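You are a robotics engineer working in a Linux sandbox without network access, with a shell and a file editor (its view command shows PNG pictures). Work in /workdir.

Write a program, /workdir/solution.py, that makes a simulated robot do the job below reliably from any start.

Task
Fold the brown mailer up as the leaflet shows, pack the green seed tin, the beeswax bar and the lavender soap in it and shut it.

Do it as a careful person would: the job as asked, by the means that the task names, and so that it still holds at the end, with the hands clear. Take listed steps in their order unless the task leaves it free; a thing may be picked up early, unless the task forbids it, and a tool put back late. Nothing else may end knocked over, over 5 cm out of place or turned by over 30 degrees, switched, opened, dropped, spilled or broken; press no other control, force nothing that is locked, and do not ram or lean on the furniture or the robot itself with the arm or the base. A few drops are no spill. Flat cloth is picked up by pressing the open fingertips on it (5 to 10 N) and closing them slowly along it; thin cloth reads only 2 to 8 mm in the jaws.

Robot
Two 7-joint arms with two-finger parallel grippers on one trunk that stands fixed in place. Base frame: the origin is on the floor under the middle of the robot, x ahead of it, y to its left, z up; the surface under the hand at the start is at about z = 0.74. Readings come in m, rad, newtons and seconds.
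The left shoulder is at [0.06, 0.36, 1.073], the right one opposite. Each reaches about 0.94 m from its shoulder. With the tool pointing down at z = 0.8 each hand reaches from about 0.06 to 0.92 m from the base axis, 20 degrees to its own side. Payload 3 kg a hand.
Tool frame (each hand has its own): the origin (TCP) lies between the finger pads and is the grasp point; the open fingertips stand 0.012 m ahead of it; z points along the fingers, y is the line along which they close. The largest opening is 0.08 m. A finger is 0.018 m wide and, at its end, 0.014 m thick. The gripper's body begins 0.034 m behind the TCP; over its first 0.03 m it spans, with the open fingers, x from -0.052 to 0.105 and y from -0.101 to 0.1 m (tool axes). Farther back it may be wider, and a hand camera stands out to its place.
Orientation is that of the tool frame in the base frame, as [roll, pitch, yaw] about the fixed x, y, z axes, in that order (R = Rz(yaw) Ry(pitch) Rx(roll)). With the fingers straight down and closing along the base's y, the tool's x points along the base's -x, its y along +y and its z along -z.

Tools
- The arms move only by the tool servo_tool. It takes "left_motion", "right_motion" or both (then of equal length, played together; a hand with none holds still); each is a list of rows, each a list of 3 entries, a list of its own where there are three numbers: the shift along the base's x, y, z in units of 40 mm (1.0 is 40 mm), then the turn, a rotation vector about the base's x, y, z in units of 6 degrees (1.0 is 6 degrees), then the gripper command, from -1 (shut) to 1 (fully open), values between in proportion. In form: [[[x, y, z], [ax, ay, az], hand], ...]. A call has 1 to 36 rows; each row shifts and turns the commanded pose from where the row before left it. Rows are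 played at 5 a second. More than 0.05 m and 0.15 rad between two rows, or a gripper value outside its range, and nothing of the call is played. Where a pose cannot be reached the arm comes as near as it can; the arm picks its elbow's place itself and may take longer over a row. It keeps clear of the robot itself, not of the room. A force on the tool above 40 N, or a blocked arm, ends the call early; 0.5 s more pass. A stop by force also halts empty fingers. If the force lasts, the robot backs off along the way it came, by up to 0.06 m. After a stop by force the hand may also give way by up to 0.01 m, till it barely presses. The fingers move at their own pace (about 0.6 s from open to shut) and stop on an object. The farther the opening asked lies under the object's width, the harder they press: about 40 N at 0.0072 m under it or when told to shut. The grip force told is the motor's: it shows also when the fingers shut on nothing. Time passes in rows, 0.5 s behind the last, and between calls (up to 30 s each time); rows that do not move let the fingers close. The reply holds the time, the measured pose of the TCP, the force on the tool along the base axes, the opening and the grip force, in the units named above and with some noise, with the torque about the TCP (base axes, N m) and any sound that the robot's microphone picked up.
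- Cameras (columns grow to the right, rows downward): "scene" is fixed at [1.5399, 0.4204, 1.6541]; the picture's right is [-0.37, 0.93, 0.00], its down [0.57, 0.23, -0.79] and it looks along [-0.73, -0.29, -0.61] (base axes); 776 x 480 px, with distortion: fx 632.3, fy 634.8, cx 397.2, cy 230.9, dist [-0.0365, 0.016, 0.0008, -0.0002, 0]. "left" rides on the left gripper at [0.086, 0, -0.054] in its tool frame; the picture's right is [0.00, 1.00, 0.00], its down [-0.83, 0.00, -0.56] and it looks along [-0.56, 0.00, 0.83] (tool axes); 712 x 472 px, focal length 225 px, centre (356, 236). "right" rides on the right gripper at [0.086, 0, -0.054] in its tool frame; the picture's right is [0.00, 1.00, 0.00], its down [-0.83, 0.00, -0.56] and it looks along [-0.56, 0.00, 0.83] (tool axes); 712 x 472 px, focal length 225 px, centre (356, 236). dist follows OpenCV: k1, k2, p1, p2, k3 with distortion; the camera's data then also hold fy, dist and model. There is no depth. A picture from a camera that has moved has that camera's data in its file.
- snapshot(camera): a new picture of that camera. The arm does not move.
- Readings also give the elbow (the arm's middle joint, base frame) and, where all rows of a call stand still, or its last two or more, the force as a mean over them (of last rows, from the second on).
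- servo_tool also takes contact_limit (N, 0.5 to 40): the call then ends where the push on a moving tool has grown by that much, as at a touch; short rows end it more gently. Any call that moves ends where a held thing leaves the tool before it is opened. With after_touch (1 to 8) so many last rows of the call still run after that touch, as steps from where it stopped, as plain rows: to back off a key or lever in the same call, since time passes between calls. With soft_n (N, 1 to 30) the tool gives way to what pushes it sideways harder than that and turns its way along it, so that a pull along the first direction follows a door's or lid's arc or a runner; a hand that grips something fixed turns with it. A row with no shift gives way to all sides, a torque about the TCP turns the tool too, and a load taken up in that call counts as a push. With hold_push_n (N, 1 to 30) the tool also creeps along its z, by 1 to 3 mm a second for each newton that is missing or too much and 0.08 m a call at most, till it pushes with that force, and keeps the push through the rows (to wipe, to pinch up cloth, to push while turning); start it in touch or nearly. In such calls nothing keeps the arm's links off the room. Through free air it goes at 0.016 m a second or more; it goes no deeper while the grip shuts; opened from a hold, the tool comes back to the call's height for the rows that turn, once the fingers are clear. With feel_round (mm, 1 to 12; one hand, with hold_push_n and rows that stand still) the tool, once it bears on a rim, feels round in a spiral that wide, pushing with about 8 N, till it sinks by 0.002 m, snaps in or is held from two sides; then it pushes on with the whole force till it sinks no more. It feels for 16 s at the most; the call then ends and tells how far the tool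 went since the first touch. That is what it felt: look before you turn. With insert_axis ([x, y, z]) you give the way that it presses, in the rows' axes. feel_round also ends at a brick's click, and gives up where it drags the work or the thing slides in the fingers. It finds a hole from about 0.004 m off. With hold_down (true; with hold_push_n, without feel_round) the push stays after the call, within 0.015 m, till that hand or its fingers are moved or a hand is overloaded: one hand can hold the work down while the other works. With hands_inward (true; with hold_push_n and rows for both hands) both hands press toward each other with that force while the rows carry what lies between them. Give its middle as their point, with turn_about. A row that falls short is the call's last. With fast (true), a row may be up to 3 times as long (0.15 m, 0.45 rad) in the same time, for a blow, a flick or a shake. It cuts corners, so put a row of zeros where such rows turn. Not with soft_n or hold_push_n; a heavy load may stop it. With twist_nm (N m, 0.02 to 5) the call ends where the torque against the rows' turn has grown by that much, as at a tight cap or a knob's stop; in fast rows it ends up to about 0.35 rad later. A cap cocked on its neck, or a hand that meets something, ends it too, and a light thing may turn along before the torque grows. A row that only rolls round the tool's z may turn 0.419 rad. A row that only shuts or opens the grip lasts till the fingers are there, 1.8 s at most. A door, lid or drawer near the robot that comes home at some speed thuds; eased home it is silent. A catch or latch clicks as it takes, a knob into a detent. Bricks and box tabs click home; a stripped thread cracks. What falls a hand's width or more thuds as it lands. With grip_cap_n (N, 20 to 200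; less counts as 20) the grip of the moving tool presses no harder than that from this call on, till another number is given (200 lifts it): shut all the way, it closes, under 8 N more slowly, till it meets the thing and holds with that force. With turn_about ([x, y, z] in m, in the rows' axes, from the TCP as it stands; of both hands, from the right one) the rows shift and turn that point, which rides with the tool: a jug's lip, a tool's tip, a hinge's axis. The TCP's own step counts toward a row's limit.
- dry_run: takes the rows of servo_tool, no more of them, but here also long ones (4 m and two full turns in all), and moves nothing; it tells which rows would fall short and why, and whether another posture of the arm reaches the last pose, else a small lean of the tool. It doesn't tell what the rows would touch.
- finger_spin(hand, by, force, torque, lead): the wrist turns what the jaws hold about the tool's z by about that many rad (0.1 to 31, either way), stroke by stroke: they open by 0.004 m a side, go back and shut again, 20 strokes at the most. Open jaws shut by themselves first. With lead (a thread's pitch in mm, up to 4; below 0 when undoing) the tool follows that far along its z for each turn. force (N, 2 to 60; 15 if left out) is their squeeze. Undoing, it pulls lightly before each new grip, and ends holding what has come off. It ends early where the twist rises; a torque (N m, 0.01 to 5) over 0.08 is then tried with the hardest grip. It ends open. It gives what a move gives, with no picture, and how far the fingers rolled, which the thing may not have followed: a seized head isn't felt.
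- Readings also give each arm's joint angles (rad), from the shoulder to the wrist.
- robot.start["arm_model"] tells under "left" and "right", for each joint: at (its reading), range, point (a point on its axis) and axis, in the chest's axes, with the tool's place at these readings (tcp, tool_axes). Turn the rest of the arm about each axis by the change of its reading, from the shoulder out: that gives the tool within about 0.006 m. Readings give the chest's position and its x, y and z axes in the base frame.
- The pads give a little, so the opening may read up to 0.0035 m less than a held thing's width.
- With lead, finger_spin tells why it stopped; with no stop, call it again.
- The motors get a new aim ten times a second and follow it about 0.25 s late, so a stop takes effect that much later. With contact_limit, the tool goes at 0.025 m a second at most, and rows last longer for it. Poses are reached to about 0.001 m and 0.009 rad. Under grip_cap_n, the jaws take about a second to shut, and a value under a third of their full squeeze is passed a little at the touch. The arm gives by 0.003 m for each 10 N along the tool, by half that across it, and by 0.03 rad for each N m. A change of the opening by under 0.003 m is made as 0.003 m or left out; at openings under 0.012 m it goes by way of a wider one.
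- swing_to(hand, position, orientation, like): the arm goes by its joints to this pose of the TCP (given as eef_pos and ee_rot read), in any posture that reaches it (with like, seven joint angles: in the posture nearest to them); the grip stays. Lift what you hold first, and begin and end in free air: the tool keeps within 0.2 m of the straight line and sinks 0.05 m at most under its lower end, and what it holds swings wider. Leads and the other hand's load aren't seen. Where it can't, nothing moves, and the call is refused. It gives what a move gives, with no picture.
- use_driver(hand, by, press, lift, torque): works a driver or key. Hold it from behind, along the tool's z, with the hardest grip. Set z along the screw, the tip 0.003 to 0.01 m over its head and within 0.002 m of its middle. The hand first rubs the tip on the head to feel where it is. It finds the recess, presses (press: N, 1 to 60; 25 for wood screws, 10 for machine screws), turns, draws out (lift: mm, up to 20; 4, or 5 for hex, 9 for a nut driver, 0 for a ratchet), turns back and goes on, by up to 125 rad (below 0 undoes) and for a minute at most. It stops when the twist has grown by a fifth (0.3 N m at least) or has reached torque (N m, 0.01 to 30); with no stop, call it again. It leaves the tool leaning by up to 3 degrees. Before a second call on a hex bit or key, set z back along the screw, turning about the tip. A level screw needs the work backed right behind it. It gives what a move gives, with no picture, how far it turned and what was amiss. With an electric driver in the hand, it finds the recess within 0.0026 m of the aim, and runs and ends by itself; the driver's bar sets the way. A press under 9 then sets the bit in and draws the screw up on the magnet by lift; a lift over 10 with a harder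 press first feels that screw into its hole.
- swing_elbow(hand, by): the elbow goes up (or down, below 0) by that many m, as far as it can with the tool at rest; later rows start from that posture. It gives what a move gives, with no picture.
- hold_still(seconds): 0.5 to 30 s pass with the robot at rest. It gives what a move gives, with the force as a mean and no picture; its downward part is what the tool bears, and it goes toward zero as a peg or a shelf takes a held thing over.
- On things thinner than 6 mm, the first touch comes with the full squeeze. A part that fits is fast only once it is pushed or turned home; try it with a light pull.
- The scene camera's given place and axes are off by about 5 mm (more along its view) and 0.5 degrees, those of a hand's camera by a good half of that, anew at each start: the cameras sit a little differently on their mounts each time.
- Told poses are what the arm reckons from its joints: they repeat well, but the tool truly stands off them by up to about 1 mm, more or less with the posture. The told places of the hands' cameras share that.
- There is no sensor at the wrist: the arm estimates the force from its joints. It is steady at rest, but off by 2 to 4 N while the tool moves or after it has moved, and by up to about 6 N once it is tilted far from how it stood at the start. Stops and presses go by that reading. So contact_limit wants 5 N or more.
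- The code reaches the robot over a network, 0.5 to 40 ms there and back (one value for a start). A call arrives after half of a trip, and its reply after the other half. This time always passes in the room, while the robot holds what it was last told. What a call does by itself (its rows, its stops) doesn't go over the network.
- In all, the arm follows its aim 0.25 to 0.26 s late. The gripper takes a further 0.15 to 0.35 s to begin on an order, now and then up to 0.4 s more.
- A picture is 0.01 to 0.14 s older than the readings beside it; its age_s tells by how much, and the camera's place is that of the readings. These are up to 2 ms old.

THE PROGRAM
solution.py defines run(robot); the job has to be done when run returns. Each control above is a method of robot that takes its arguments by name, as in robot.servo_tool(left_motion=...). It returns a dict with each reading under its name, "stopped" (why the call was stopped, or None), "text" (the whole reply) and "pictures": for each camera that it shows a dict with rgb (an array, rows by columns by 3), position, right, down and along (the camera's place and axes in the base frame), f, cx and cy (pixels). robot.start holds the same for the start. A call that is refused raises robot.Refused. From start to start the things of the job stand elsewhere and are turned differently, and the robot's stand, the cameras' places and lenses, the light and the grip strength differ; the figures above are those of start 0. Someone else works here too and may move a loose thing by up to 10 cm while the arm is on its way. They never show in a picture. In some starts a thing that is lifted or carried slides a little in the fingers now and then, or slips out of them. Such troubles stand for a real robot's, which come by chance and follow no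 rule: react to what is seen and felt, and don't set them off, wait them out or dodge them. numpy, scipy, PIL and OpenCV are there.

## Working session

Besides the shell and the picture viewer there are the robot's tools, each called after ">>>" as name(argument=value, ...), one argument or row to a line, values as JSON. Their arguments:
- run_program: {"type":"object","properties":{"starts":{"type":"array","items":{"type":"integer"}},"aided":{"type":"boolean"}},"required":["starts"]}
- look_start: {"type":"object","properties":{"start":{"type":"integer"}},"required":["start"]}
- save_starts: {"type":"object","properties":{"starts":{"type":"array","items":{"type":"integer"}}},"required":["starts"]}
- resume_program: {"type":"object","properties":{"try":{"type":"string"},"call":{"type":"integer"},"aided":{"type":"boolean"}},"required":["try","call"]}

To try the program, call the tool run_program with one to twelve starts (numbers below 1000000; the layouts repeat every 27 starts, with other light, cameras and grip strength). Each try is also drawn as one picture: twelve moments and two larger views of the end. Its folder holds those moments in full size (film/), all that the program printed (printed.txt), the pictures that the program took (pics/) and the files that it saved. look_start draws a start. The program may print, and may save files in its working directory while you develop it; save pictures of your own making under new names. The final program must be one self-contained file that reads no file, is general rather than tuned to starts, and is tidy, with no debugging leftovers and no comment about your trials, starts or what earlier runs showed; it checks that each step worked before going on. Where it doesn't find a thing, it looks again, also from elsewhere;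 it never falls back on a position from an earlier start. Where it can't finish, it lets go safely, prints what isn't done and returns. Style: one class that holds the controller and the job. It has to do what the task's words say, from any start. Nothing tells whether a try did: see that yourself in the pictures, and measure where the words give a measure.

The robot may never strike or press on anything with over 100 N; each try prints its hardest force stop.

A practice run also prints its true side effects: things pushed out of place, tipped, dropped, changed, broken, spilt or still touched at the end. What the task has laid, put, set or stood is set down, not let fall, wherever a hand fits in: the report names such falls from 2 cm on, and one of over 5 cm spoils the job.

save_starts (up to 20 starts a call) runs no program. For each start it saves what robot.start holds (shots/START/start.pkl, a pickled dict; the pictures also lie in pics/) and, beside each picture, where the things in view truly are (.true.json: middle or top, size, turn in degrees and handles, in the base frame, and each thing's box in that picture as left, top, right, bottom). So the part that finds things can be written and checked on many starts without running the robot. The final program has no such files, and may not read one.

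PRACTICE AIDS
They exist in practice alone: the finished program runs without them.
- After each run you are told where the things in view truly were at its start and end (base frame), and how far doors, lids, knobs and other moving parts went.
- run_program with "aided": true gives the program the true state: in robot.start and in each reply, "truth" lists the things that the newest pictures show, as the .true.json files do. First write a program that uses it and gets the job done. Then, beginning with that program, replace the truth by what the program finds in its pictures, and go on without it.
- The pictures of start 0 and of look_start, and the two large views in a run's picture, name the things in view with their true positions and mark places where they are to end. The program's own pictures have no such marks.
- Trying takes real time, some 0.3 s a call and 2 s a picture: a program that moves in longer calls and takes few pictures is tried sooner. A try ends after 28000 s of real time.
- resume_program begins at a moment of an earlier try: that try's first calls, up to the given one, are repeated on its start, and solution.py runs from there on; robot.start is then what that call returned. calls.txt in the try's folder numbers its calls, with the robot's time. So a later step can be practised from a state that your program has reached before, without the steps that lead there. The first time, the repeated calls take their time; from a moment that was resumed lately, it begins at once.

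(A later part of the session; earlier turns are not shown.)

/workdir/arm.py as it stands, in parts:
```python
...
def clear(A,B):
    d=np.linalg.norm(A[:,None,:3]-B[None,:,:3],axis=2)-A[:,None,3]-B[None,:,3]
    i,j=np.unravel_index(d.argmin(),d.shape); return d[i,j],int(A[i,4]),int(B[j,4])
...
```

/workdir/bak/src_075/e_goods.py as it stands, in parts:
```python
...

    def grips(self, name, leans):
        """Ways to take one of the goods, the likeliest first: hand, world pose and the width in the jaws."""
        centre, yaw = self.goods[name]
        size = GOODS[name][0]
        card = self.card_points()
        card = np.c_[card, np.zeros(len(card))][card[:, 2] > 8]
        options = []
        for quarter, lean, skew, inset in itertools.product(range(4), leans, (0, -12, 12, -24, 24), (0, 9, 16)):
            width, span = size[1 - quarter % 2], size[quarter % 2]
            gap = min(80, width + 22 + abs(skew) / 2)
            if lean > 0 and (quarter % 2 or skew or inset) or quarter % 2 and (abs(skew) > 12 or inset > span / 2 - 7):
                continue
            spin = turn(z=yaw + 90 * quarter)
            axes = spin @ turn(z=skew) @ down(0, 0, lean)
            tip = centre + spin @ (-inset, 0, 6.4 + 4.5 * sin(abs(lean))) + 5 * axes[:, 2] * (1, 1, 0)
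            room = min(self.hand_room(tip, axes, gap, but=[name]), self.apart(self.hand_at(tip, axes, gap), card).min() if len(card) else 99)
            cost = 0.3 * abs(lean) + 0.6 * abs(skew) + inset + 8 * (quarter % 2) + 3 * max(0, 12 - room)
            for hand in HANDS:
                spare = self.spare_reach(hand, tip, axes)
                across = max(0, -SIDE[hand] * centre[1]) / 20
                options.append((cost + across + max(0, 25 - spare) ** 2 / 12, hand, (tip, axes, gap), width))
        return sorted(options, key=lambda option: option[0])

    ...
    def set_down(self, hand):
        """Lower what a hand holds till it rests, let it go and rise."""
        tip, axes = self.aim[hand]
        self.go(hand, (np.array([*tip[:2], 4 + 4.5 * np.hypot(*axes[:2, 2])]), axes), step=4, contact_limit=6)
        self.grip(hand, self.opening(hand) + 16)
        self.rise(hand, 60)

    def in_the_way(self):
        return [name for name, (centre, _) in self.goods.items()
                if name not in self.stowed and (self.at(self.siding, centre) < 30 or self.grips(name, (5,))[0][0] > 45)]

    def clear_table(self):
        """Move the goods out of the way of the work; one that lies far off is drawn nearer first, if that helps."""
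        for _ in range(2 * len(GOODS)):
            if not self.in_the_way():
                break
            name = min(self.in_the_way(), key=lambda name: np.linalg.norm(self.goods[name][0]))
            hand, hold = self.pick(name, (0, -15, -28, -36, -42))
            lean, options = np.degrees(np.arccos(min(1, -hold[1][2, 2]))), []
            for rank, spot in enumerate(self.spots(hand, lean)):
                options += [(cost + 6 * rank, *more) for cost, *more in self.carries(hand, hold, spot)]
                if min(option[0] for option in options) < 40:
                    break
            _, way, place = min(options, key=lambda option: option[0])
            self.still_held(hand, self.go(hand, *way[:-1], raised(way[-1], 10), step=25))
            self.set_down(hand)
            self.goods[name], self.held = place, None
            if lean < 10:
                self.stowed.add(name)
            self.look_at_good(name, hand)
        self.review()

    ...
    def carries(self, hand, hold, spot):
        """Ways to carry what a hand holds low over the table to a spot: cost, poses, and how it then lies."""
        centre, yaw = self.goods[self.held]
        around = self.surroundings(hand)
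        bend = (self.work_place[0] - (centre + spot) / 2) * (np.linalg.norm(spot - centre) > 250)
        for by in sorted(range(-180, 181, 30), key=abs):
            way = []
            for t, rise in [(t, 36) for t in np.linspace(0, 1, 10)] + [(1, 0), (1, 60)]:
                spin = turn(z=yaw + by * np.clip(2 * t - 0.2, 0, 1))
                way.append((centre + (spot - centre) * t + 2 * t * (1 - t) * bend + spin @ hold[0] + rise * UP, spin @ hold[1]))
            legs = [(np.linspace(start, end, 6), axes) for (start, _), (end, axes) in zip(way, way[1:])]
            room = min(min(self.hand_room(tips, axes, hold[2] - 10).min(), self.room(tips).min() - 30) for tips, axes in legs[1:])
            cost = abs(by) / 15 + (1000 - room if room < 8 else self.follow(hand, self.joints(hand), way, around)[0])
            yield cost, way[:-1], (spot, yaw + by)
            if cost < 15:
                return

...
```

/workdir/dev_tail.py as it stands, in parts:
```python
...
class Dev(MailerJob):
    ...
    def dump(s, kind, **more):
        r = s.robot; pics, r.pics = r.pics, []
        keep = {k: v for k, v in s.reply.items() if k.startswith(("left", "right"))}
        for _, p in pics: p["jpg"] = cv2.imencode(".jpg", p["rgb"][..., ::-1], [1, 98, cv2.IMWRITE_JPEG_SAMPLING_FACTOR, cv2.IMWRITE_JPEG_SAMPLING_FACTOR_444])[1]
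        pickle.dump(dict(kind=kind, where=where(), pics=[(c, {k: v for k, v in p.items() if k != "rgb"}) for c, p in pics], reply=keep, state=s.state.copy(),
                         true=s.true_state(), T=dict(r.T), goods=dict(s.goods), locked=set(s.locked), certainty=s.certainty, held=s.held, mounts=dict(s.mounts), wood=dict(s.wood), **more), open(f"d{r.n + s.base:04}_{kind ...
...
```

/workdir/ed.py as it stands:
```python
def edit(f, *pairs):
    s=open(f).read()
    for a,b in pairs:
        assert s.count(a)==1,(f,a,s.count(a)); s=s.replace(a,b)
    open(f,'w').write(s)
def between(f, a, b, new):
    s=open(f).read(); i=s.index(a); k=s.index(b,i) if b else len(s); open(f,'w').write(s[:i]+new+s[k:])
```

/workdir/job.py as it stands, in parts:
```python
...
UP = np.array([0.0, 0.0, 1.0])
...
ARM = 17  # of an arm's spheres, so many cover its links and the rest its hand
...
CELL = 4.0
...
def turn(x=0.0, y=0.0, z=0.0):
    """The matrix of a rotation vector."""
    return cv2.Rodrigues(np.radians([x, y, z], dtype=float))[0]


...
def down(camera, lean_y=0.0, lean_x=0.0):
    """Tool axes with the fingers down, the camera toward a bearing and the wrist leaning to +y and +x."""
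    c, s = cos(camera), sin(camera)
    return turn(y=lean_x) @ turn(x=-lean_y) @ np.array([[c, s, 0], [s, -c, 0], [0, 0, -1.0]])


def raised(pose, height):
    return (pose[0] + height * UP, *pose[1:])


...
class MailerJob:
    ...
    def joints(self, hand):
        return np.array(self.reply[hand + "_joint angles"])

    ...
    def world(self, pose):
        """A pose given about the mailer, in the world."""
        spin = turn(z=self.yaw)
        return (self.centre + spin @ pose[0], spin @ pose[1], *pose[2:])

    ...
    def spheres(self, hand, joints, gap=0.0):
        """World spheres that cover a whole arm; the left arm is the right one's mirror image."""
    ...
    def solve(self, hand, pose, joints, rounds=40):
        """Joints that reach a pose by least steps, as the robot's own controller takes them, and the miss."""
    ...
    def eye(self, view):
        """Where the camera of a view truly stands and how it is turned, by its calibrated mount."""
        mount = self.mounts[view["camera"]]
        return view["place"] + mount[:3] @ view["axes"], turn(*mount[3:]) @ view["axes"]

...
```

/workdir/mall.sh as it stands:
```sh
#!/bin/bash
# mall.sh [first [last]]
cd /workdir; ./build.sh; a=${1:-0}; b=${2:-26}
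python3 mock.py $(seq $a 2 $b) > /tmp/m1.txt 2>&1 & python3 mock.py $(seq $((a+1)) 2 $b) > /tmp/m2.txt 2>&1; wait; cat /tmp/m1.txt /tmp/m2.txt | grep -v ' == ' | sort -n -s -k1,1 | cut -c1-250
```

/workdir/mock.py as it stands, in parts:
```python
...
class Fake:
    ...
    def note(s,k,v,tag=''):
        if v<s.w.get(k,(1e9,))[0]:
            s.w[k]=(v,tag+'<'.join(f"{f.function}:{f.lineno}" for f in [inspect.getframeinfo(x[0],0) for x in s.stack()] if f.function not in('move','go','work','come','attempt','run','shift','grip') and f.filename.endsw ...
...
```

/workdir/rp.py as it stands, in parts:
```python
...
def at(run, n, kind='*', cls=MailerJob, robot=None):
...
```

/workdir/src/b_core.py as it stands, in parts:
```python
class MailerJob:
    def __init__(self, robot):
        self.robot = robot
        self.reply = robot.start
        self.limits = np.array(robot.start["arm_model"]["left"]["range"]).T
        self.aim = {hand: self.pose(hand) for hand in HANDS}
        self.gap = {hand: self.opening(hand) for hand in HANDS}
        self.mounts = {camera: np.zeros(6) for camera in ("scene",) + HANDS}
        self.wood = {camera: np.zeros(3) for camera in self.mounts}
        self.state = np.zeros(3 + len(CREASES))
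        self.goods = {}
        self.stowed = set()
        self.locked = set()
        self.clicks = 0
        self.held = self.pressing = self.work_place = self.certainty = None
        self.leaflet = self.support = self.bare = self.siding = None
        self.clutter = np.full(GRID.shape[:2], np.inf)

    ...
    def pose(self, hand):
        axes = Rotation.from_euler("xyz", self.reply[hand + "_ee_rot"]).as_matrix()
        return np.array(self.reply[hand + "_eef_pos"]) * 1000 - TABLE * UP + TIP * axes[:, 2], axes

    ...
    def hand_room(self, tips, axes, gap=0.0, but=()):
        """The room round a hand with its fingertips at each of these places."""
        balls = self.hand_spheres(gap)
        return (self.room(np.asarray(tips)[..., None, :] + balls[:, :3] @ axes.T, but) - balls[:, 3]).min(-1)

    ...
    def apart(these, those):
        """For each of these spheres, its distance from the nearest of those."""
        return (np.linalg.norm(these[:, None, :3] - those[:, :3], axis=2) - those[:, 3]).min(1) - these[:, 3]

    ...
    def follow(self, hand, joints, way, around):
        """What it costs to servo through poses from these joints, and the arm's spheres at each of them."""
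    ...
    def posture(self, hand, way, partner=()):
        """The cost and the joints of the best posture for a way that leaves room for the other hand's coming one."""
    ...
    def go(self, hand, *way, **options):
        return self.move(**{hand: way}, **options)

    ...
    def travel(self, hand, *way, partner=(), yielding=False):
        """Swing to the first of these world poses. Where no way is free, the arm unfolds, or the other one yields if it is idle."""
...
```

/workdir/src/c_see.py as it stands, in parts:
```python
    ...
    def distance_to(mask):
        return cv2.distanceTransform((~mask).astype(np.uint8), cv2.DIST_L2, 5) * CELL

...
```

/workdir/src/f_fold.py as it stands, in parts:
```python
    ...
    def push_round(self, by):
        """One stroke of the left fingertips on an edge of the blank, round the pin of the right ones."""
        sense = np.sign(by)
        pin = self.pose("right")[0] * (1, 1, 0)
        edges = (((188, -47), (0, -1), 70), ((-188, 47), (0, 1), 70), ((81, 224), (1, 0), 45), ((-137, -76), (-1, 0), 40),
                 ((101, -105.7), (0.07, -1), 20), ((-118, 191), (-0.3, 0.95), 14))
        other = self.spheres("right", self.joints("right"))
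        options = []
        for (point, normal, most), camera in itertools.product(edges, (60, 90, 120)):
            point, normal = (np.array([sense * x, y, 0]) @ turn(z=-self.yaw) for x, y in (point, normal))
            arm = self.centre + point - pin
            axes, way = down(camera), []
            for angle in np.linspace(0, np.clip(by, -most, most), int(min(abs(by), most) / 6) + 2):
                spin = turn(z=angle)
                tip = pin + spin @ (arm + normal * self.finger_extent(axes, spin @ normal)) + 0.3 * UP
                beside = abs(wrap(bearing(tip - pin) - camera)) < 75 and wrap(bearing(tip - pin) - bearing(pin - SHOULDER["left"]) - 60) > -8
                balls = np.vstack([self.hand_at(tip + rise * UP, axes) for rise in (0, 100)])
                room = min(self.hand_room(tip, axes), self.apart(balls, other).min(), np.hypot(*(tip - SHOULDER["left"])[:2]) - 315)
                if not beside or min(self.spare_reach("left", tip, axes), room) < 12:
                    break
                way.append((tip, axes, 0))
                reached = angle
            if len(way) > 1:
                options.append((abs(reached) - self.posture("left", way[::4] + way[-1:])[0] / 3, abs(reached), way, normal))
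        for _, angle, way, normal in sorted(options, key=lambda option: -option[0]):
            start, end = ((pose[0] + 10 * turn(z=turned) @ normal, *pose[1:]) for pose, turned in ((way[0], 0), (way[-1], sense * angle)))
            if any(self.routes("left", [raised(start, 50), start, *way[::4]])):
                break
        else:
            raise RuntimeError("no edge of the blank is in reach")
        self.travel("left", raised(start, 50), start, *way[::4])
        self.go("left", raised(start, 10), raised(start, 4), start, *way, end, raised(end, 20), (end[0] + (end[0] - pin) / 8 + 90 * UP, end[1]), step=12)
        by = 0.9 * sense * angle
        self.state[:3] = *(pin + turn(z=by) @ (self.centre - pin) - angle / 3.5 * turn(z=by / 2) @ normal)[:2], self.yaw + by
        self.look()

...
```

```bash
cd /workdir && sed -n '/^  11[0-9] \|^  12[0-2] /p' runs/075_start43/log.txt | sed 's/  */ /g' | cut -c1-330; echo; sed -n '/^  8[5-9] /p' runs/075_start36/log.txt | sed 's/  */ /g' | cut -c1-330; cat > q.py <<'EOF'
from rp import *
for run, n, zs in (('075_start32', 108, (188, 178)), ('075_start36', 115, (172,)), ('075_start29', 93, (113,))):
    j = at(run, n, 'look'); j.state = j.dump['true']; other = j.spheres('right', j.joints('right'))
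    cam = 120 if '29' in run else 90
    q = np.array([0.7, 0.4, 0, 2.7, 0, 0.1, -0.9]); out = []
    for z in (260, 230, 200, *zs, 140, 100, 50, 0):
        tip = j.world((np.array([-106, 224, z]), np.eye(3)))[0]
        q, _ = j.solve('left', (tip, down(cam)), q); b = j.spheres('left', q)
        d = np.linalg.norm(b[:, None, :3] - other[:, :3], axis=2) - other[:, 3] - b[:, 3:]
        out.append(f"{z}:{d.min():.0f}{tuple(map(int, np.unravel_index(d.argmin(), d.shape)))}")
    print(run, zs, *out)
EOF
python3 q.py
```

```text
 110 LOOK look:912<lay_out:1351<tried:1808 1s [165, -34] moved [-0.3 0.4 -0.1] ERR [ 0.2 -0.3 0. ] 
 111 156s lay_out:1355<tried:1808 r [13.5 60.7 4. ] e[-0.1 -1.2 3.5] F[-3.8 -2.8 9.1] g0.0 x=582 y=132 
 114 LOOK look:912<lay_out:1357<tried:1808 1s [174, -37] moved [1. 0.2 0.1] ERR [ 0.3 -0.5 0. ] 
 115 160s travel:518<push_round:1394<lay_out:1353 l [198.1 47.6 431.3] e[-0.9 -1.1 1. ] F[ 0.3 -2.8 -0.4] g0.0 
 116 163s travel:519<push_round:1394<lay_out:1353 l [-106.3 224.2 430.8] e F[-0.4 -2.2 0.9] g0.0 
 117 166s travel:527<push_round:1394<lay_out:1353 l [-106.7 224.1 49.1] e[-0.3 0.1 -1.2] F[ 0.7 -0.7 0.2] g0.0 
 118 168s push_round:1395<lay_out:1353<tried:1808 l [-90.5 226.5 0.6] e[-133.7 -47.5 -89.7] F[ 0.1 -2.6 0.8] g9.9 | r [ 0. 39.3 4.6] e[-0.8 -0.9 4.1] F[-0.1 -0.9 -1. ] g0.0 x=584 yaw=34 STOP stopped in row 9 (left hand): the force on the tool passed its limit at 46 N (the readings are from after the 
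 119 169s recover:1788<recover:1935<tried:1808 l [-90.2 226.5 0.3] e[ 0.3 0. -0.3] F[ 1.1 -0.9 1.1] g0.0 | r [ 0.5 39.4 4.2] e[ 0.4 0.1 -0.4] F[ 0.1 -0.5 -1.6] g0.0 STOP stopped in row 1 (left hand): the force on the tool passed its limit at 40 N (the readings are from after the 
 120 169s recover:1788<recover:1935<tried:1808 l [-90.2 226.8 -0.3] e[-0. 0.3 -0.6] F[-0.9 -0.2 1. ] g0.0 | r [ 0.5 39.4 4.1] e[ 0. 0. -0.1] F[ 0.4 -0. -0.4] g0.0 
 121 171s wait:449<recover:1789<recover:1935 l [-90.2 226.8 -0.3] e[ 0. 0.2 -0.6] F[-0.8 -0.2 1.1] g0.0 | r [ 0.5 39.4 4.2] e[0. 0. 0.] F[ 0.5 -0.2 -0.5] g0.0 
 122 172s grip:446<let_go:472<recover:1796 r [ 0.5 39.4 4.2] e[0. 0. 0.] F[ 0.6 -0.1 -0.5] g0.0 

 85 LOOK look:912<lay_out:1357<tried:1808 1s [167, -42] moved [ 0.7 0.1 -0.2] ERR [-0.1 -0.3 0.1] 
 86 112s travel:518<push_round:1394<lay_out:1353 l [206.9 56.6 129.5] e[ 0.7 0.8 -0.8] F[-0.1 -1.6 -0.4] g0.0 
 87 114s travel:519<push_round:1394<lay_out:1353 l [188. 72. 51.2] e F[-0.8 -1.9 -1.6] g0.0 
 88 117s push_round:1395<lay_out:1353<tried:1808 l [181.8 20.7 -0.5] e[ -9.4 41. -90.8] F[-0.1 -0.2 2. ] g0.0 | r [13.5 64.4 3.7] e[-0.3 -0.7 3.6] F[-3.1 1.5 1.2] g0.0 x=583 y=39 yaw=43 STOP stopped in row 14 (left hand): the force on the tool passed its limit at 40 N (the readings are from after the
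 89 118s recover:1788<recover:1935<tried:1808 l [181.8 20.8 -0.5] e[0.1 0.1 0. ] F[-0.6 -0.8 1.9] g0.0 | r [13.8 64.5 3.7] e[0.3 0.1 0. ] F[-1.5 3.1 1.3] g0.0 
075_start32 (188, 178) 260:33(40, 12) 230:34(29, 14) 200:16(29, 14) 188:11(29, 14) 178:7(29, 14) 140:6(30, 14) 100:8(30, 14) 50:22(43, 14) 0:21(44, 14)
075_start36 (172,) 260:39(40, 12) 230:37(29, 14) 200:19(29, 14) 172:9(29, 14) 140:9(29, 14) 100:11(30, 14) 50:24(43, 14) 0:23(44, 14)
075_start29 (113,) 260:16(40, 12) 230:12(41, 12) 200:14(40, 13) 113:15(30, 14) 140:15(29, 14) 100:17(30, 14) 50:17(43, 14) 0:15(44, 14)
```

```bash
cd /workdir && sed -n '1,/== step 2/p' runs/075_start46/log.txt | sed 's/  */ /g; s/<tried:1808//; s/\[ /[/g' | grep -v "travel:\|grip:" | cut -c1-210
```

```text
== step 0 finding the things at call 0
 1 1s survey:1766 l [539.7 271.9 329.7] e[0.1 0. -0.3] F[0.2 0.4 -2.2] g80.0 | r [571.1 -238.8 330. ] e[0.2 0.2 0. ] F[-0.9 0.7 -2.2] g80.0 x=560 y=90 yaw=-171 tinX=852 tinY=-109 barX=875 barY=-16 soapX=286 soa
 5 5s look_from:934<survey:1776 l [149.7 -180.1 329. ] e[-0.2 -1. -1. ] F[-0.4 -1.2 -1.6] g80.0 | r [210.1 195.7 329.7] e[0.8 -0.5 -0.3] F[-0.4 -0.8 0. ] g80.0 
 9 8s look_from:934<survey:1776 l [-79.1 -143.5 329.6] e[-0. -0.7 -0.4] F[-0. -1.5 -0.8] g80.0 | r [-19. 231.9 329.5] e[0.7 -0.6 -0.5] F[0.4 -0.8 -1. ] g80.0 
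 CALIB [-0.8 0.5 1.8 0.3 -0.1 -0.3] [1. 2.6 6.3 -0. -0. 0.2] [-0.1 0.6 0.9 -0.1 -0.2 0.3] err [0. -0.3 0.2] scores [103. 89.5 92.8 102.7 94.3 101.3 102.9 95.8 95.3]
 12 SEEK green seed tin [851.9 -107.5 0. ] 13 ERR [-0.1 1.5 0. ] 2 t0
 12 SEEK lavender soap [285.9 108.9 0. ] 53 ERR [-0.1 -0.1 0. ] -1 t0
 12 SEEK beeswax bar [874.9 -15.2 0. ] 160 ERR [-0.1 0.8 0. ] 1 t0
 PLAN (array([560. , 89.3, 0. ]), np.int64(0)) from [560.2 89.3 -170.7] leaflet (array([696., -226., 0.]), -180) err [2. -3.5 -873. ]
-- finding the things: x=560 y=90 yaw=-171 tinX=852 tinY=-109 barX=875 barY=-16 soapX=286 soapY=109 leafletX=698 leafletY=-326 est [560.2 89.3 -170.7 0. 0. 0. 0. 0. 0. 0. 0. 0. 0. 0. 0. 0. 0. 0. 0. ]
== ok finding the things tries 1 real 36s
== step 1 making room at call 12
 16 GOOD green seed tin [851.7 -110.6 0. ] 12 moved 3.8 ERR [-0.3 -1.6 0. ] 1 t0
 17 23s pick:1038<clear_table:1076 r [-257.3 243.4 31.8] e[0.3 -1. -0.7] F[-1.5 -0.8 2.3] g65.0 
 18 GOOD green seed tin [851.8 -110.6 0. ] 11 moved 0.1 ERR [-0.2 -1.6 0. ] 0 t0
 19 25s pick:1039<clear_table:1076 r [-257.8 243.2 8.2] e[-0.1 -1.1 -0.3] F[-1.9 -0.8 1. ] g65.0 
 20 GOOD green seed tin [851.7 -110.5 0. ] 11 moved 0.2 ERR [-0.3 -1.5 0. ] 0 t0
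 22 28s pick:1042<clear_table:1076 r [-257.8 243.4 19.9] e[-0. -1. -0.6] F[-1.6 -0.9 -0.4] g42.6 
 23 31s clear_table:1083 r [-106.9 222. 18. ] e[0.6 -1.2 -0.6] F[-1.7 -0.5 0.3] g42.6 tinX=700 tinY=-113 
 24 33s set_down:1062<clear_table:1084 r [-107.1 222.6 10.3] e[0.3 -0.5 4.2] F[-1.6 -1.2 0.3] g42.6 STOP stopped in row 4 (right hand): the force on the tool changed by as much as was asked; the commanded pose 
 26 35s rise:443<set_down:1064<clear_table:1084 r [-106.3 222.2 70.4] e[0.8 -0.4 0.1] F[-2. -0.2 0.3] g58.6 
 27 GOOD green seed tin [700. -114.2 0. ] 11 moved 0.2 ERR [-0. -1.2 0. ] -1 t3
 30 GOOD green seed tin [699.6 -114.2 0. ] 12 moved 0.5 ERR [-0.4 -1.2 0. ] -0 t3
 31 40s pick:1038<clear_table:1076 r [-104.8 224.2 31.4] e[-0.1 0.8 1. ] F[0.3 -0.7 -0.6] g64.6 
 32 GOOD green seed tin [699.6 -114.5 0. ] 12 moved 0.3 ERR [-0.4 -1.5 0. ] -0 t3
 33 42s pick:1039<clear_table:1076 r [-105.1 224. 7.5] e[-0.6 0.4 1.1] F[0.5 0. -1.1] g64.6 
 34 GOOD green seed tin [699.5 -114.7 0. ] 13 moved 0.8 ERR [-0.5 -1.7 0. ] 1 t3
 36 45s pick:1042<clear_table:1076 r [-104.1 224.5 18.7] e[0.4 0.9 0.3] F[-0. -0.9 -2. ] g42.4 
 37 50s clear_table:1083 r [195.2 154.5 17.4] e[-0.5 0.7 1. ] F[0.2 -0.4 -0.7] g42.4 tinX=394 tinY=-94 
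 38 51s set_down:1062<clear_table:1084 r [195.1 154.6 6.4] e[-0.5 0.9 2.4] F[1.2 -0.4 3.7] g42.5 
 40 54s rise:443<set_down:1064<clear_table:1084 r [195. 154.3 64.3] e[-0.6 0.6 0.3] F[0. 0.3 -0.7] g58.4 
 41 GOOD green seed tin [394.6 -95.6 0. ] 12 moved 3.1 ERR [-0.4 -1.6 0. ] 0 t0
 46 GOOD beeswax bar [874.1 -15. 0. ] 160 moved 1.0 ERR [-0.9 1. 0. ] 1 t0
 47 64s pick:1038<clear_table:1076 l [-282.1 146.9 33.9] e[-0.2 -0.5 0.5] F[0.2 0.4 1.2] g56.0 
 48 GOOD beeswax bar [874. -14.9 0. ] 160 moved 0.1 ERR [-1. 1.1 0. ] 1 t0
 49 65s pick:1039<clear_table:1076 l [-281.6 147.2 9.4] e[0.2 -0.2 -0. ] F[-0.3 0.4 1.1] g56.0 
 50 GOOD beeswax bar [874.3 -14.9 0. ] 160 moved 0.3 ERR [-0.7 1.1 0. ] 1 t0
 52 69s pick:1042<clear_table:1076 l [-281.6 147. 21.2] e[0.2 -0.4 -0.2] F[-0.6 -0.4 -0.5] g33.1 
 53 76s clear_table:1083 l [224.1 315. 20.6] e[-0.1 0.3 1.2] F[-1. -1.7 2.8] g33.0 barX=393 barY=-270 
 54 77s set_down:1062<clear_table:1084 l [224.6 314.8 20.6] e[0.4 0.1 13.6] F[0.3 -2.1 0.6] g33.0 STOP stopped in row 3 (left hand): the force on the tool changed by as much as was asked; the commanded pose now
 56 79s rise:443<set_down:1064<clear_table:1084 l [223.7 314.2 80.7] e[-0.9 -0.6 0.1] F[-1.3 -0.6 -1.7] g49.0 
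 57 GOOD beeswax bar [392.1 -270. 0. ] 100 moved 0.3 ERR [0.1 -0. 0. ] 0 t0
 61 GOOD beeswax bar [392.2 -270. 0. ] 100 moved 0.1 ERR [0.2 0. 0. ] 0 t0
 62 88s pick:1038<clear_table:1076 r [223.6 330. 32.4] e[-0.3 0.3 -0.1] F[-0.9 0.2 0.8] g55.4 
 63 GOOD beeswax bar [392.1 -269.9 0. ] 100 moved 0.0 ERR [0.1 0.1 0. ] 0 t0
 64 89s pick:1039<clear_table:1076 r [223.8 330.2 8.6] e[-0.1 0.5 0.1] F[-0.3 1. 0.7] g55.4 
 65 GOOD beeswax bar [391.9 -270.5 0. ] 100 moved 0.7 ERR [-0.1 -0.5 0. ] 0 t0
 67 92s pick:1042<clear_table:1076 r [223.2 330. 20.7] e[-0.7 0.3 0.2] F[-0.7 0.2 -1.4] g33.5 
 68 95s clear_table:1083 r [223.7 330. 19.1] e[-0.3 0.3 0.6] F[-0.4 -0.1 -0.2] g33.5 
 69 97s set_down:1062<clear_table:1084 r [224. 329.8 8.4] e[-0.1 0. 2.3] F[-0.2 0.1 0.4] g33.5 STOP stopped in row 4 (right hand): the force on the tool changed by as much as was asked; the commanded pose now l
 71 99s rise:443<set_down:1064<clear_table:1084 r [223.8 329.7 67.6] e[-0.2 -0.1 -0.8] F[-1.2 0.9 0.5] g49.7 
 72 GOOD beeswax bar [391.7 -270. 0. ] 100 moved 0.3 ERR [-0.3 -0. 0. ] 0 t0
 75 GOOD beeswax bar [391.8 -269.7 0. ] 100 moved 0.5 ERR [-0.2 0.3 0. ] 0 t0
 76 103s pick:1038<clear_table:1076 r [224.7 328.7 32.4] e[0.5 -0.6 -0.1] F[-1.1 0.1 1.1] g55.6 
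 77 GOOD beeswax bar [391.9 -270.3 0. ] 100 moved 0.8 ERR [-0.1 -0.3 0. ] 0 t0
 78 105s pick:1039<clear_table:1076 r [224.4 329.1 8.4] e[0.3 -0.9 -0.1] F[-0.5 0.4 1.2] g55.6 
 79 GOOD beeswax bar [391.6 -270.5 0. ] 101 moved 0.8 ERR [-0.4 -0.5 0. ] 1 t0
 81 108s pick:1042<clear_table:1076 r [225. 330. 20.1] e[0.8 -0. -0.4] F[-0.4 0.5 0.1] g33.5 barX=391 
 82 111s clear_table:1083 r [224.5 328.6 18.3] e[0.4 -1.2 -0.2] F[-1.3 0.2 -0.3] g33.5 
 83 112s set_down:1062<clear_table:1084 r [224.3 328.7 8.3] e[0.2 -1. 2.2] F[0.1 0.5 4.2] g33.5 STOP stopped in row 4 (right hand): the force on the tool changed by as much as was asked; the commanded pose now 
 85 115s rise:443<set_down:1064<clear_table:1084 r [225.2 329.2 68. ] e[0.9 0.5 -0.3] F[-1.1 0.1 0.5] g49.7 
 86 GOOD beeswax bar [391. -269.8 0. ] 102 moved 1.4 ERR [-1. 0.2 0. ] 1 t0
 89 GOOD beeswax bar [391. -269.7 0. ] 102 moved 0.3 ERR [-1. 0.3 0. ] 1 t0
 90 119s pick:1038<clear_table:1076 r [225.2 329.4 32.8] e[0.2 0.1 0.3] F[-0.4 -0.1 0.1] g55.6 
 91 GOOD beeswax bar [391.2 -269.4 0. ] 102 moved 0.5 ERR [-0.8 0.6 0. ] 1 t0
 92 120s pick:1039<clear_table:1076 r [224.5 329.1 8.7] e[-0.2 0.1 0.2] F[-0.4 -0.5 0.6] g55.6 
 93 GOOD beeswax bar [391.3 -270.3 0. ] 102 moved 1.1 ERR [-0.7 -0.3 0. ] 1 t0
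 95 123s pick:1042<clear_table:1076 r [224.3 329.7 20.4] e[-0.3 0.7 -0.1] F[-0.2 -0.3 -0.4] g33.5 
 96 126s clear_table:1083 r [223.6 330.4 18.2] e[-0.4 0.6 -0.3] F[0.2 0.6 0.8] g33.5 barX=393 
 97 128s set_down:1062<clear_table:1084 r [223.7 330.1 8.4] e[-0.3 0.4 2.3] F[-0.7 0.6 1.1] g33.5 STOP stopped in row 4 (right hand): the force on the tool changed by as much as was asked; the commanded pose no
 99 130s rise:443<set_down:1064<clear_table:1084 r [224.2 331. 68.5] e[0.5 0.8 0.1] F[-0.4 0.7 0.4] g49.7 
 100 GOOD beeswax bar [392. -270.6 0. ] 102 moved 0.6 ERR [0. -0.6 0. ] 1 t0
 106 LOOK review:923<clear_table:1089 1s [298, -45] moved [0.2 -0. 0. ] ERR [0.2 -0.3 0.3] 
-- making room: x=560 y=90 yaw=-171 tinX=395 tinY=-94 barX=392 barY=-270 soapX=286 soapY=109 leafletX=698 leafletY=-326 est [560.4 89.3 -170.7 -0.6 0.5 -0.7 0.2 0.8 0.4 0.7 -0.5 -0.6 1. -0.3 0.7 0.5 -0.2 -0.4 -
 110 GOOD beeswax bar [392.1 -270.8 0. ] 102 moved 0.2 ERR [0.1 -0.8 0. ] 1 t0
 111 142s pick:1038<clear_table:1076 r [224.4 329.9 32.3] e[0.1 -0.5 -0.2] F[0.2 0.6 1.4] g55.6 barX=346 barY=-247 
 114 SEEK beeswax bar [344.9 -247.9 0. ] 99 ERR [-1.1 -0.9 0. ] -3 t0
 114 GOOD beeswax bar [344.9 -247.9 0. ] 99 moved 54.2 ERR [-1.1 -0.9 0. ] -3 t0
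 115 144s rise:443<pick:1048<clear_table:1076 r [224.3 329.8 102.4] e[0. -0.6 -0.1] F[-1.5 1.3 -1.1] g55.6 
 116 GOOD beeswax bar [345.6 -247.8 0. ] 102 moved 2.3 ERR [-0.4 -0.8 0. ] -0 t0
 121 GOOD beeswax bar [344.3 -247.2 0. ] 102 moved 1.5 ERR [-1.7 -0.2 0. ] -0 t0
 122 153s pick:1038<clear_table:1076 l [266.9 295.8 30.9] e[-0.9 -1.1 0.5] F[-0.2 -1.7 0.5] g56.0 
 123 GOOD beeswax bar [343.9 -246.8 0. ] 102 moved 0.6 ERR [-2.1 0.2 0. ] -0 t0
 124 155s pick:1039<clear_table:1076 l [267. 295.6 6.7] e[-1.1 -1. 0.3] F[0. -1.8 1.5] g56.0 
 125 GOOD beeswax bar [344.3 -246.7 0. ] 102 moved 0.4 ERR [-1.7 0.3 0. ] -0 t0
 127 158s pick:1042<clear_table:1076 l [266.9 295.6 18.8] e[-1.1 -1. 0.4] F[1.3 -2.4 -0.9] g33.4 
 128 161s clear_table:1083 l [248.7 87.5 17. ] e[-1.3 -0.5 0.6] F[-0.1 -0.7 0. ] g33.4 barX=330 barY=-39 
 129 163s set_down:1062<clear_table:1084 l [248.9 87.2 6.6] e[-1. -0.8 2.6] F[-0.3 -1.1 0.2] g33.4 STOP stopped in row 4 (left hand): the force on the tool changed by as much as was asked; the commanded pose no
 131 165s rise:443<set_down:1064<clear_table:1084 l [249.2 87. 66.5] e[0.3 -0.1 -0.1] F[-0.2 -1.7 -0.8] g49.4 
 132 GOOD beeswax bar [328.2 -38.7 0. ] 102 moved 0.9 ERR [-1.8 -0.7 0. ] 0 t0
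 137 LOOK review:923<clear_table:1089 2s [299, -46] moved [-0.1 -0.1 -0. ] ERR [0.1 -0.4 0.2] 
-- making room: x=560 y=90 yaw=-171 tinX=395 tinY=-94 barX=330 barY=-38 soapX=286 soapY=109 leafletX=698 leafletY=-326 est [560.3 89.2 -170.7 -1. 0.3 -0.5 0.3 1.2 0.9 0.5 -0.3 -0.5 1.2 -0.3 0.6 0.2 -0. -0.3 -0.
== ok making room tries 2 real 153s
== step 2 laying the blank out at call 137
```

```bash
cd /workdir && cat mock.py
```

```text
import pickle,sys,time,inspect,os,json,warnings
os.environ['OMP_NUM_THREADS']=os.environ['OPENBLAS_NUM_THREADS']='1'
from job import *
from t0 import truth
np.set_printoptions(precision=0,suppress=True,linewidth=200); cv2.setNumThreads(1)
class Refused(Exception): pass
class Fake:
    Refused=Refused
    def __init__(s,S):
        s.start=S; s.q={h:np.array(S[h+'_joint angles']) for h in HANDS}; s.gap={h:80. for h in HANDS}; s.hold={h:0 for h in HANDS}
        s.cmd={}; s.calls=0; s.t=0; s.w={}
    def bind(s,j):
        assert len(j.spheres("left",s.q["left"]))-len(j.hand_spheres())==ARM
        s.j=j
        for h in HANDS: s.sync(h)
        j.reply=s.out(); j.aim={h:j.pose(h) for h in HANDS}
    def sync(s,h):
        F=s.j.chain(h,s.q[h])[7]; s.cmd[h]=(F[:3,3]-TIP*F[:3,2],F[:3,:3])
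    trace=None
    def out(s,hs=()):
        if s.trace and s.step.startswith(s.trace):
            w='<'.join(f"{f[0].f_code.co_name}:{f[0].f_lineno}" for f in s.stack() if f[0].f_code.co_name not in('move','go','work','come','attempt','run','shift','grip') and f[0].f_code.co_filename.endswith('job.py'))
            for h in hs:
                F=s.j.chain(h,s.q[h])[7]; print('   ',h[0],F[:3,3],f"cam {bearing(F[:3,0]):.0f} lean {np.degrees(np.arccos(min(1,-F[2,2]))):.0f}",s.q[h]*100,w)
        o={'stopped':None,'text':'heard: click','clock':s.t}
        for h in HANDS:
            F=s.j.chain(h,s.q[h])[7]
            o[h+'_eef_pos']=(F[:3,3]-TIP*F[:3,2]+TABLE*UP)/1000; o[h+'_ee_rot']=Rotation.from_matrix(F[:3,:3]).as_euler('xyz')
            o[h+'_joint angles']=s.q[h].copy(); o[h+'_finger_gap']=max(s.gap[h],s.hold[h])/1000; o[h+'_wrist_force']=[0,0,0]
        return o
    def note(s,k,v,tag=''):
        if v<s.w.get(k,(1e9,))[0]:
            s.w[k]=(v,tag+'<'.join(f"{f.function}:{f.lineno}" for f in [inspect.getframeinfo(x[0],0) for x in s.stack()] if f.function not in('move','go','work','come','attempt','run','shift','grip') and f.filename.endswith('job.py')) if v<s.lim[k] else '')
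    lim={'shove':6,'arms':4,'room':3,'miss':-2,'link':15,'joint':-1,'card':0}
    def stack(s):
        f=sys._getframe(); o=[]
        while f: o.append((f,)); f=f.f_back
        return o
    def check(s,hs,swing=False):
        j=s.j; B={h:j.spheres(h,s.q[h],max(s.gap[h],s.hold[h])) for h in HANDS}
        n=len(j.hand_spheres()); D=np.linalg.norm(B['left'][:,None,:3]-B['right'][:,:3],axis=2)-B['left'][:,3:]-B['right'][:,3]
        nm=['upper']*4+['elbow']*3+['fore']*3+['bar']*4+['bulge']+['w6']*2+['body']*14+['finger']*6+['cam']*2+['box']*3+['wrist']*4
        a,b=np.unravel_index(D.argmin(),D.shape); s.note('arms',D.min(),f'L{nm[a]}-R{nm[b]} ')
        for h in hs:
            b=B[h]
            if j.clutter is not None: s.note('room',(j.room(b[:,:3],GOODS if 'pick' in [f[0].f_code.co_name for f in s.stack()] or s.step in('making room',) else ())-b[:,3]).min())
            card=j.card_points(); card=np.c_[card,np.zeros(len(card))]
            cols=np.array([(*SHOULDER[side][:2], z, 70) for side in HANDS for z in (20, 100, 180)])
            for tag,v,o in(('table',b[:-n,2]-b[:-n,3],0),('card',j.apart(b[2:-n],card),2),('col',j.apart(b[2:],cols),2)): s.note('link',v.min(),f'{h[0]}{nm[o+v.argmin()]}-{tag} ')
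            if swing: s.note('card',j.apart(b,card).min())
            v=100*np.abs(s.q[h]-j.limits).min(0); s.note('joint',v.min(),f'{h[0]}{v.argmin()+1} ')
    def servo_tool(s,left_motion=None,right_motion=None,**kw):
        M={h:m for h,m in zip(HANDS,(left_motion,right_motion)) if m}; n=len(next(iter(M.values()))); acc=0
        assert n<=36 and all(len(m)==n for m in M.values())
        s.calls+=1; s.t+=n*.2+.5
        for i in range(n):
            for h in M:
                d,a,g=M[h][i]; d=np.array(d)*40; a=np.array(a)*6
                assert np.linalg.norm(d)<=50 and np.linalg.norm(a)<=8.59 and -1<=g<=1,(d,a,g)
                p,R=s.cmd[h]; s.cmd[h]=(p+d,turn(*a)@R); acc+=np.linalg.norm(d)+3*np.linalg.norm(a); g=(g+1)*40
                if g==0 and s.gap[h]>0:
                    fs={f[0].f_code.co_name:f[0] for f in s.stack()}
                    s.hold[h]=fs['pick'].f_locals['width'] if 'pick' in fs else 3 if 'take_hold' in fs else 0
                if g>s.hold[h]: s.hold[h]=0
                s.gap[h]=g
            if acc>25 or i==n-1:
                acc=0
                for h in M:
                    p,R=s.cmd[h]
                    if 'hold_push_n' in kw: p=p+R[:,2]*(p[2]+TIP*R[2,2]-3)/-R[2,2]; s.cmd[h]=(p,R)
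                    s.q[h],miss=s.j.solve(h,(p+TIP*R[:,2],R),s.q[h]); s.note('miss',-miss)
                s.check(M)
        return s.out(M)
    def swing_to(s,hand,position,orientation,like):
        R=Rotation.from_euler('xyz',orientation).as_matrix(); p=np.array(position)*1000-TABLE*UP
        q,miss=s.j.solve(hand,(p+TIP*R[:,2],R),np.array(like)); q0=s.q[hand]; s.calls+=1; s.t+=4
        if miss>3: raise Refused('reach')
        for t in np.linspace(0.1,1,10): s.q[hand]=q0+(q-q0)*t; s.check([hand],True)
        s.sync(hand); return s.out([hand])
    def hold_still(s,seconds): s.calls+=1; s.t+=seconds; return s.out()
class Mock(MailerJob):
    def survey(s):
        T=truth(s.n); f=f'shots/{s.n}/maps.pkl'; m=T['brown mailer']; s.state[:3]=*np.array(m['centre'][:2])*1000,m['yaw']
        for n in GOODS: s.goods[n]=(np.array([*T[n]['centre'][:2],0])*1000,T[n]['yaw'])
        if not os.path.exists(f):
            V=[s.view(c,p) for c,p in s.robot.start['pictures'].items()]; cov=s.map_table(V); s.map_clutter(cov)
            pickle.dump((s.leaflet,s.support,s.clutter),open(f,'wb'))
        s.leaflet,s.support,s.clutter=pickle.load(open(f,'rb'))
        if 'mailer leaflet' in T:
            l=T['mailer leaflet']; s.leaflet=(np.array([*l['centre'][:2],0])*1000-turn(z=l['yaw'])@[0,96.5,0],l['yaw'])
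        if s.n not in(4,12):
            s.support=s.distance_to((GRID[...,0]<215)|(GRID[...,1]>s.leaflet[0][1]+420)); s.clutter=s.distance_to(GRID[...,0]>1010)
        if s.var:
            g=np.random.default_rng(s.var); s.lid=g.uniform(-31,-17); st=s.state.copy()
            for _ in range(200):
                s.state[:3]=st[:3]+(*g.uniform(-25,25,2),g.uniform(-12,12))
                if s.room(s.card_points()).min()>4: break
            else: s.state[:]=st
            name=list(GOODS)[g.integers(3)]; c0,y0=s.goods[name]; D=s.distance_to(s.footprint())
            for _ in range(200):
                a=g.uniform(0,360); c=c0+g.uniform(30,100)*np.array([cos(a),sin(a),0])
                if min(s.at(D,c),s.room(c,[name]),s.at(s.support,c))>42 and min(np.linalg.norm(c[:2]-SHOULDER[h][:2]) for h in HANDS)<max(840,min(np.linalg.norm(c0[:2]-SHOULDER[h][:2]) for h in HANDS)): s.goods[name]=c,y0+g.uniform(-30,30); break
        x,y,_=s.world((PIVOT,np.eye(3)))[0]
        s.move(*[[raised(s.aim[h],max(0,330-s.aim[h][0][2]))] for h in HANDS],step=40)
        for ahead,camera in((max(x-190,380),135),(min(x+50,660),45)):
            s.move(*[[(np.array([ahead,y+190*SIDE[h],330]),down(camera*SIDE[h]))] for h in HANDS],step=40)
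        s.plan_work()
    def look(s,*c):
        s.looks+=1
        if s.var and c==('front','back','lid'): s.expect({'lid':s.lid})
    def review(s,*c): s.park(*HANDS); s.look(*c)
    def first_free(s,st):
        place,yaw=super().first_free(st); card=s.local(s.card_points())
        s.robot.note('shove',min(s.room(s.centre+t*(place-s.centre)+card@turn(z=s.yaw+t*wrap(yaw-s.yaw)).T).min() for t in np.linspace(0,1,20))); return place,yaw
    def look_at_good(s,*a): s.looks+=.33; return 0
    def check_packed(s,*a): pass
    def attempt(s,name,work,done,creases):
        r=s.robot; r.w={}; r.step=name; t=time.time(); c=r.calls; err=''
        try: work()
        except (RuntimeError,ValueError,Refused) as e:
            import traceback; err=f' FAIL {e} '+'<'.join(f"{f.name}:{f.lineno}" for f in traceback.extract_tb(e.__traceback__)[:0:-1] if f.name not in('move','go','work','come'))
        bad=' '.join(f"{k}={v[0]:.0f}[{v[1]}]" for k,v in r.w.items() if v[0]<r.lim[k])
        if bad or err or s.verbose or not done(): print(f"{s.var or s.n:2} {name[:22]:22} {s.state[:3]} c{r.calls-c} {time.time()-t:.0f}s {bad}{err}{'' if done() else ' NOTDONE'}",flush=True)
        return not err
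if __name__=='__main__':
    v='-v' in sys.argv; Fake.trace=tuple(a[2:] for a in sys.argv if a.startswith('-t')); Fake.step=''
    for n in [int(a) for a in sys.argv[1:] if a.isdigit()] or range(27):
        r=Fake(pickle.load(open(f'shots/{n%27}/start.pkl','rb'))); j=Mock(r); j.n=n%27; j.var=n*(n>26); j.looks=0; j.verbose=v; r.bind(j); t=time.time()
        import io,contextlib,builtins,job
        job.print=lambda *a:None
        j.run(); print(f"{n:2} == calls {r.calls} looks {j.looks:.0f} robot {r.t:.0f}s cpu {time.time()-t:.0f}s",flush=True)
```

```bash
cd /workdir && cat > /tmp/e12.py <<'EOF'
from ed import *
edit('src/b_core.py',
 ('''        self.locked = set()
''', '''        self.locked = set()
        self.balked = set()
'''))
edit('src/c_see.py',
 ('cv2.DIST_L2, 5) * CELL', 'cv2.DIST_L2, 5).clip(0, 1000) * CELL'))
edit('src/f_fold.py',
 ('''        for (point, normal, most), camera in itertools.product(edges, (60, 90, 120)):
            point, normal = (np.array([sense * x, y, 0]) @ turn(z=-self.yaw) for x, y in (point, normal))
''', '''        for (edge, normal, most), camera in itertools.product(edges, (60, 90, 120)):
            point, normal = (np.array([sense * x, y, 0]) @ turn(z=-self.yaw) for x, y in (edge, normal))
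'''),
 ('''for rise in (0, 100)])
                room = min(self.hand_room(tip, axes), self.apart(balls, other).min(), np.hypot''',
  '''for rise in (0, 70, 140)])
                room = min(self.hand_room(tip, axes), self.apart(balls, other).min() - 12, np.hypot'''),
 ('''                options.append((abs(reached) - self.posture("left", way[::4] + way[-1:])[0] / 3, abs(reached), way, normal))
        for _, angle, way, normal in sorted(''', '''                cost = self.posture("left", way[::4] + way[-1:])[0] / 3 + 100 * (edge in self.balked)
                options.append((abs(reached) - cost, abs(reached), way, edge, normal))
        for _, angle, way, edge, normal in sorted('''),
 ('''        self.travel("left", raised(start, 50), start, *way[::4])
''', '''        self.balked.add(edge)
        self.travel("left", raised(start, 50), start, *way[::4])
'''),
 ('''        self.go("left", raised(start, 10), raised(start, 4), start, *way, end, raised(end, 20), (end[0] + (end[0] - pin) / 8 + 90 * UP, end[1]), step=12)
''', '''        away = end[0] + (end[0] - pin) / 8 + 90 * UP, end[1]
        self.go("left", raised(start, 10), raised(start, 4), start, *way, end, raised(end, 20), away, step=12)
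        self.balked.clear()
'''))
edit('src/e_goods.py',
 ('''    def grips(self, name, leans):
        """Ways to take one of the goods, the likeliest first: hand, world pose and the width in the jaws."""
        centre, yaw = self.goods[name]
''', '''    def grips(self, name, leans, place=None):
        """Ways to take one of the goods, as it lies or at another place: cost, hand, world pose and the width in the jaws."""
        centre, yaw = place or self.goods[name]
'''),
 ('''        self.go(hand, (np.array([*tip[:2], 4 + 4.5 * np.hypot(*axes[:2, 2])]), axes), step=4, contact_limit=6)
''', '''        lowest = np.array([*tip[:2], 4 + 4.5 * np.hypot(*axes[:2, 2])])
        for _ in range(3):
            if not self.go(hand, (lowest, axes), step=4, contact_limit=6) or self.pose(hand)[0][2] < lowest[2] + 8:
                break
'''),
 ('''    def in_the_way(self):
        return [name for name, (centre, _) in self.goods.items()
                if name not in self.stowed and (self.at(self.siding, centre) < 30 or self.grips(name, (5,))[0][0] > 45)]
''', '''    def awkward(self, name, place=None):
        """What it costs to take one of the goods in the way that it is packed."""
        return self.grips(name, (5,), place)[0][0]

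    def in_the_way(self):
        return [name for name, (centre, _) in self.goods.items()
                if name not in self.stowed and (self.at(self.siding, centre) < 30 or self.awkward(name) > 45)]
'''),
 ('''            self.goods[name], self.held = place, None
            if lean < 10:
                self.stowed.add(name)
''', '''            if lean < 10 or np.linalg.norm(place[0] - self.goods[name][0]) < 20:
                self.stowed.add(name)
            self.goods[name], self.held = place, None
'''),
 ('''            cost = abs(by) / 15 + (1000 - room if room < 8 else self.follow(hand, self.joints(hand), way, around)[0])
''', '''            cost = abs(by) / 15 + min(self.awkward(self.held, (spot, yaw + by)), 80)
            cost += 1000 - room if room < 8 else self.follow(hand, self.joints(hand), way, around)[0]
'''))
edit('mock.py',
 ("lim={'shove':6,", "lim={'limb':18,'shove':6,"),
 ("""        for h in hs:
            b=B[h]
""", """        D[ARM:,ARM:]=99; a,b=np.unravel_index(D.argmin(),D.shape); s.note('limb',D.min(),f'L{nm[a]}-R{nm[b]} ')
        for h in hs:
            b=B[h]
"""))
EOF
PYTHONPATH=.:$PYTHONPATH python3 /tmp/e12.py && time ./mall.sh 0 53
```

```text
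 6 locking a side wall    [613.  95. -90.] c39 0s limb=16[Lbulge-Rbulge roll_side:1618]
 9 locking a side wall    [601.  71. -90.] c49 1s limb=18[Lbulge-Rbulge roll_side:1618]
11 standing both walls up [558. 113. -10.] c30 1s limb=7[Lbulge-Rbulge fold_walls:1515]
20 locking a side wall    [613.  97. -90.] c39 0s limb=17[Lbulge-Rbulge roll_side:1618]
23 shutting the lid       [560. -29.   0.] c38 1s limb=14[Lbulge-Rbulge shut:1722]
25 standing both walls up [531. 221.   0.] c30 1s limb=15[Lbulge-Rbulge fold_walls:1515]
32 shutting the lid       [560.  30.   0.] c38 1s limb=18[Lbody-Rbulge shut:1717]
33 locking a side wall    [ 613.   99. -450.] c39 0s limb=17[Lbulge-Rbulge roll_side:1618]
34 creasing the back wall [573.  76. -10.] c34 1s shove=3[settle:1273<crease_back:1474]
34 standing both walls up [573. 124. -10.] c30 1s limb=9[Lbulge-Rbulge fold_walls:1515]
37 standing both walls up [570. 124. 350.] c30 1s limb=9[Lbulge-Rbulge fold_walls:1515]
38 standing both walls up [566. 110. 350.] c30 1s limb=8[Lbulge-Rbulge fold_walls:1515]
39 shutting the lid       [656.  12.  -0.] c40 2s limb=10[Lbox-Rbulge shut:1717]
41 packing the lavender s [613.  37. -90.] c18 1s miss=-18[rise:444<put_in:1151<pack:1137]
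41 shutting the lid       [560. -11.   0.] c38 1s limb=14[Lbulge-Rbulge shut:1722]
50 shutting the lid       [560. -34.   0.] c40 1s limb=14[Lbulge-Rbulge shut:1722]
52 standing both walls up [527. 221.   0.] c30 1s limb=15[Lbulge-Rbulge fold_walls:1515]
real	6m57.523s
user	13m44.055s
sys	0m1.302s
```

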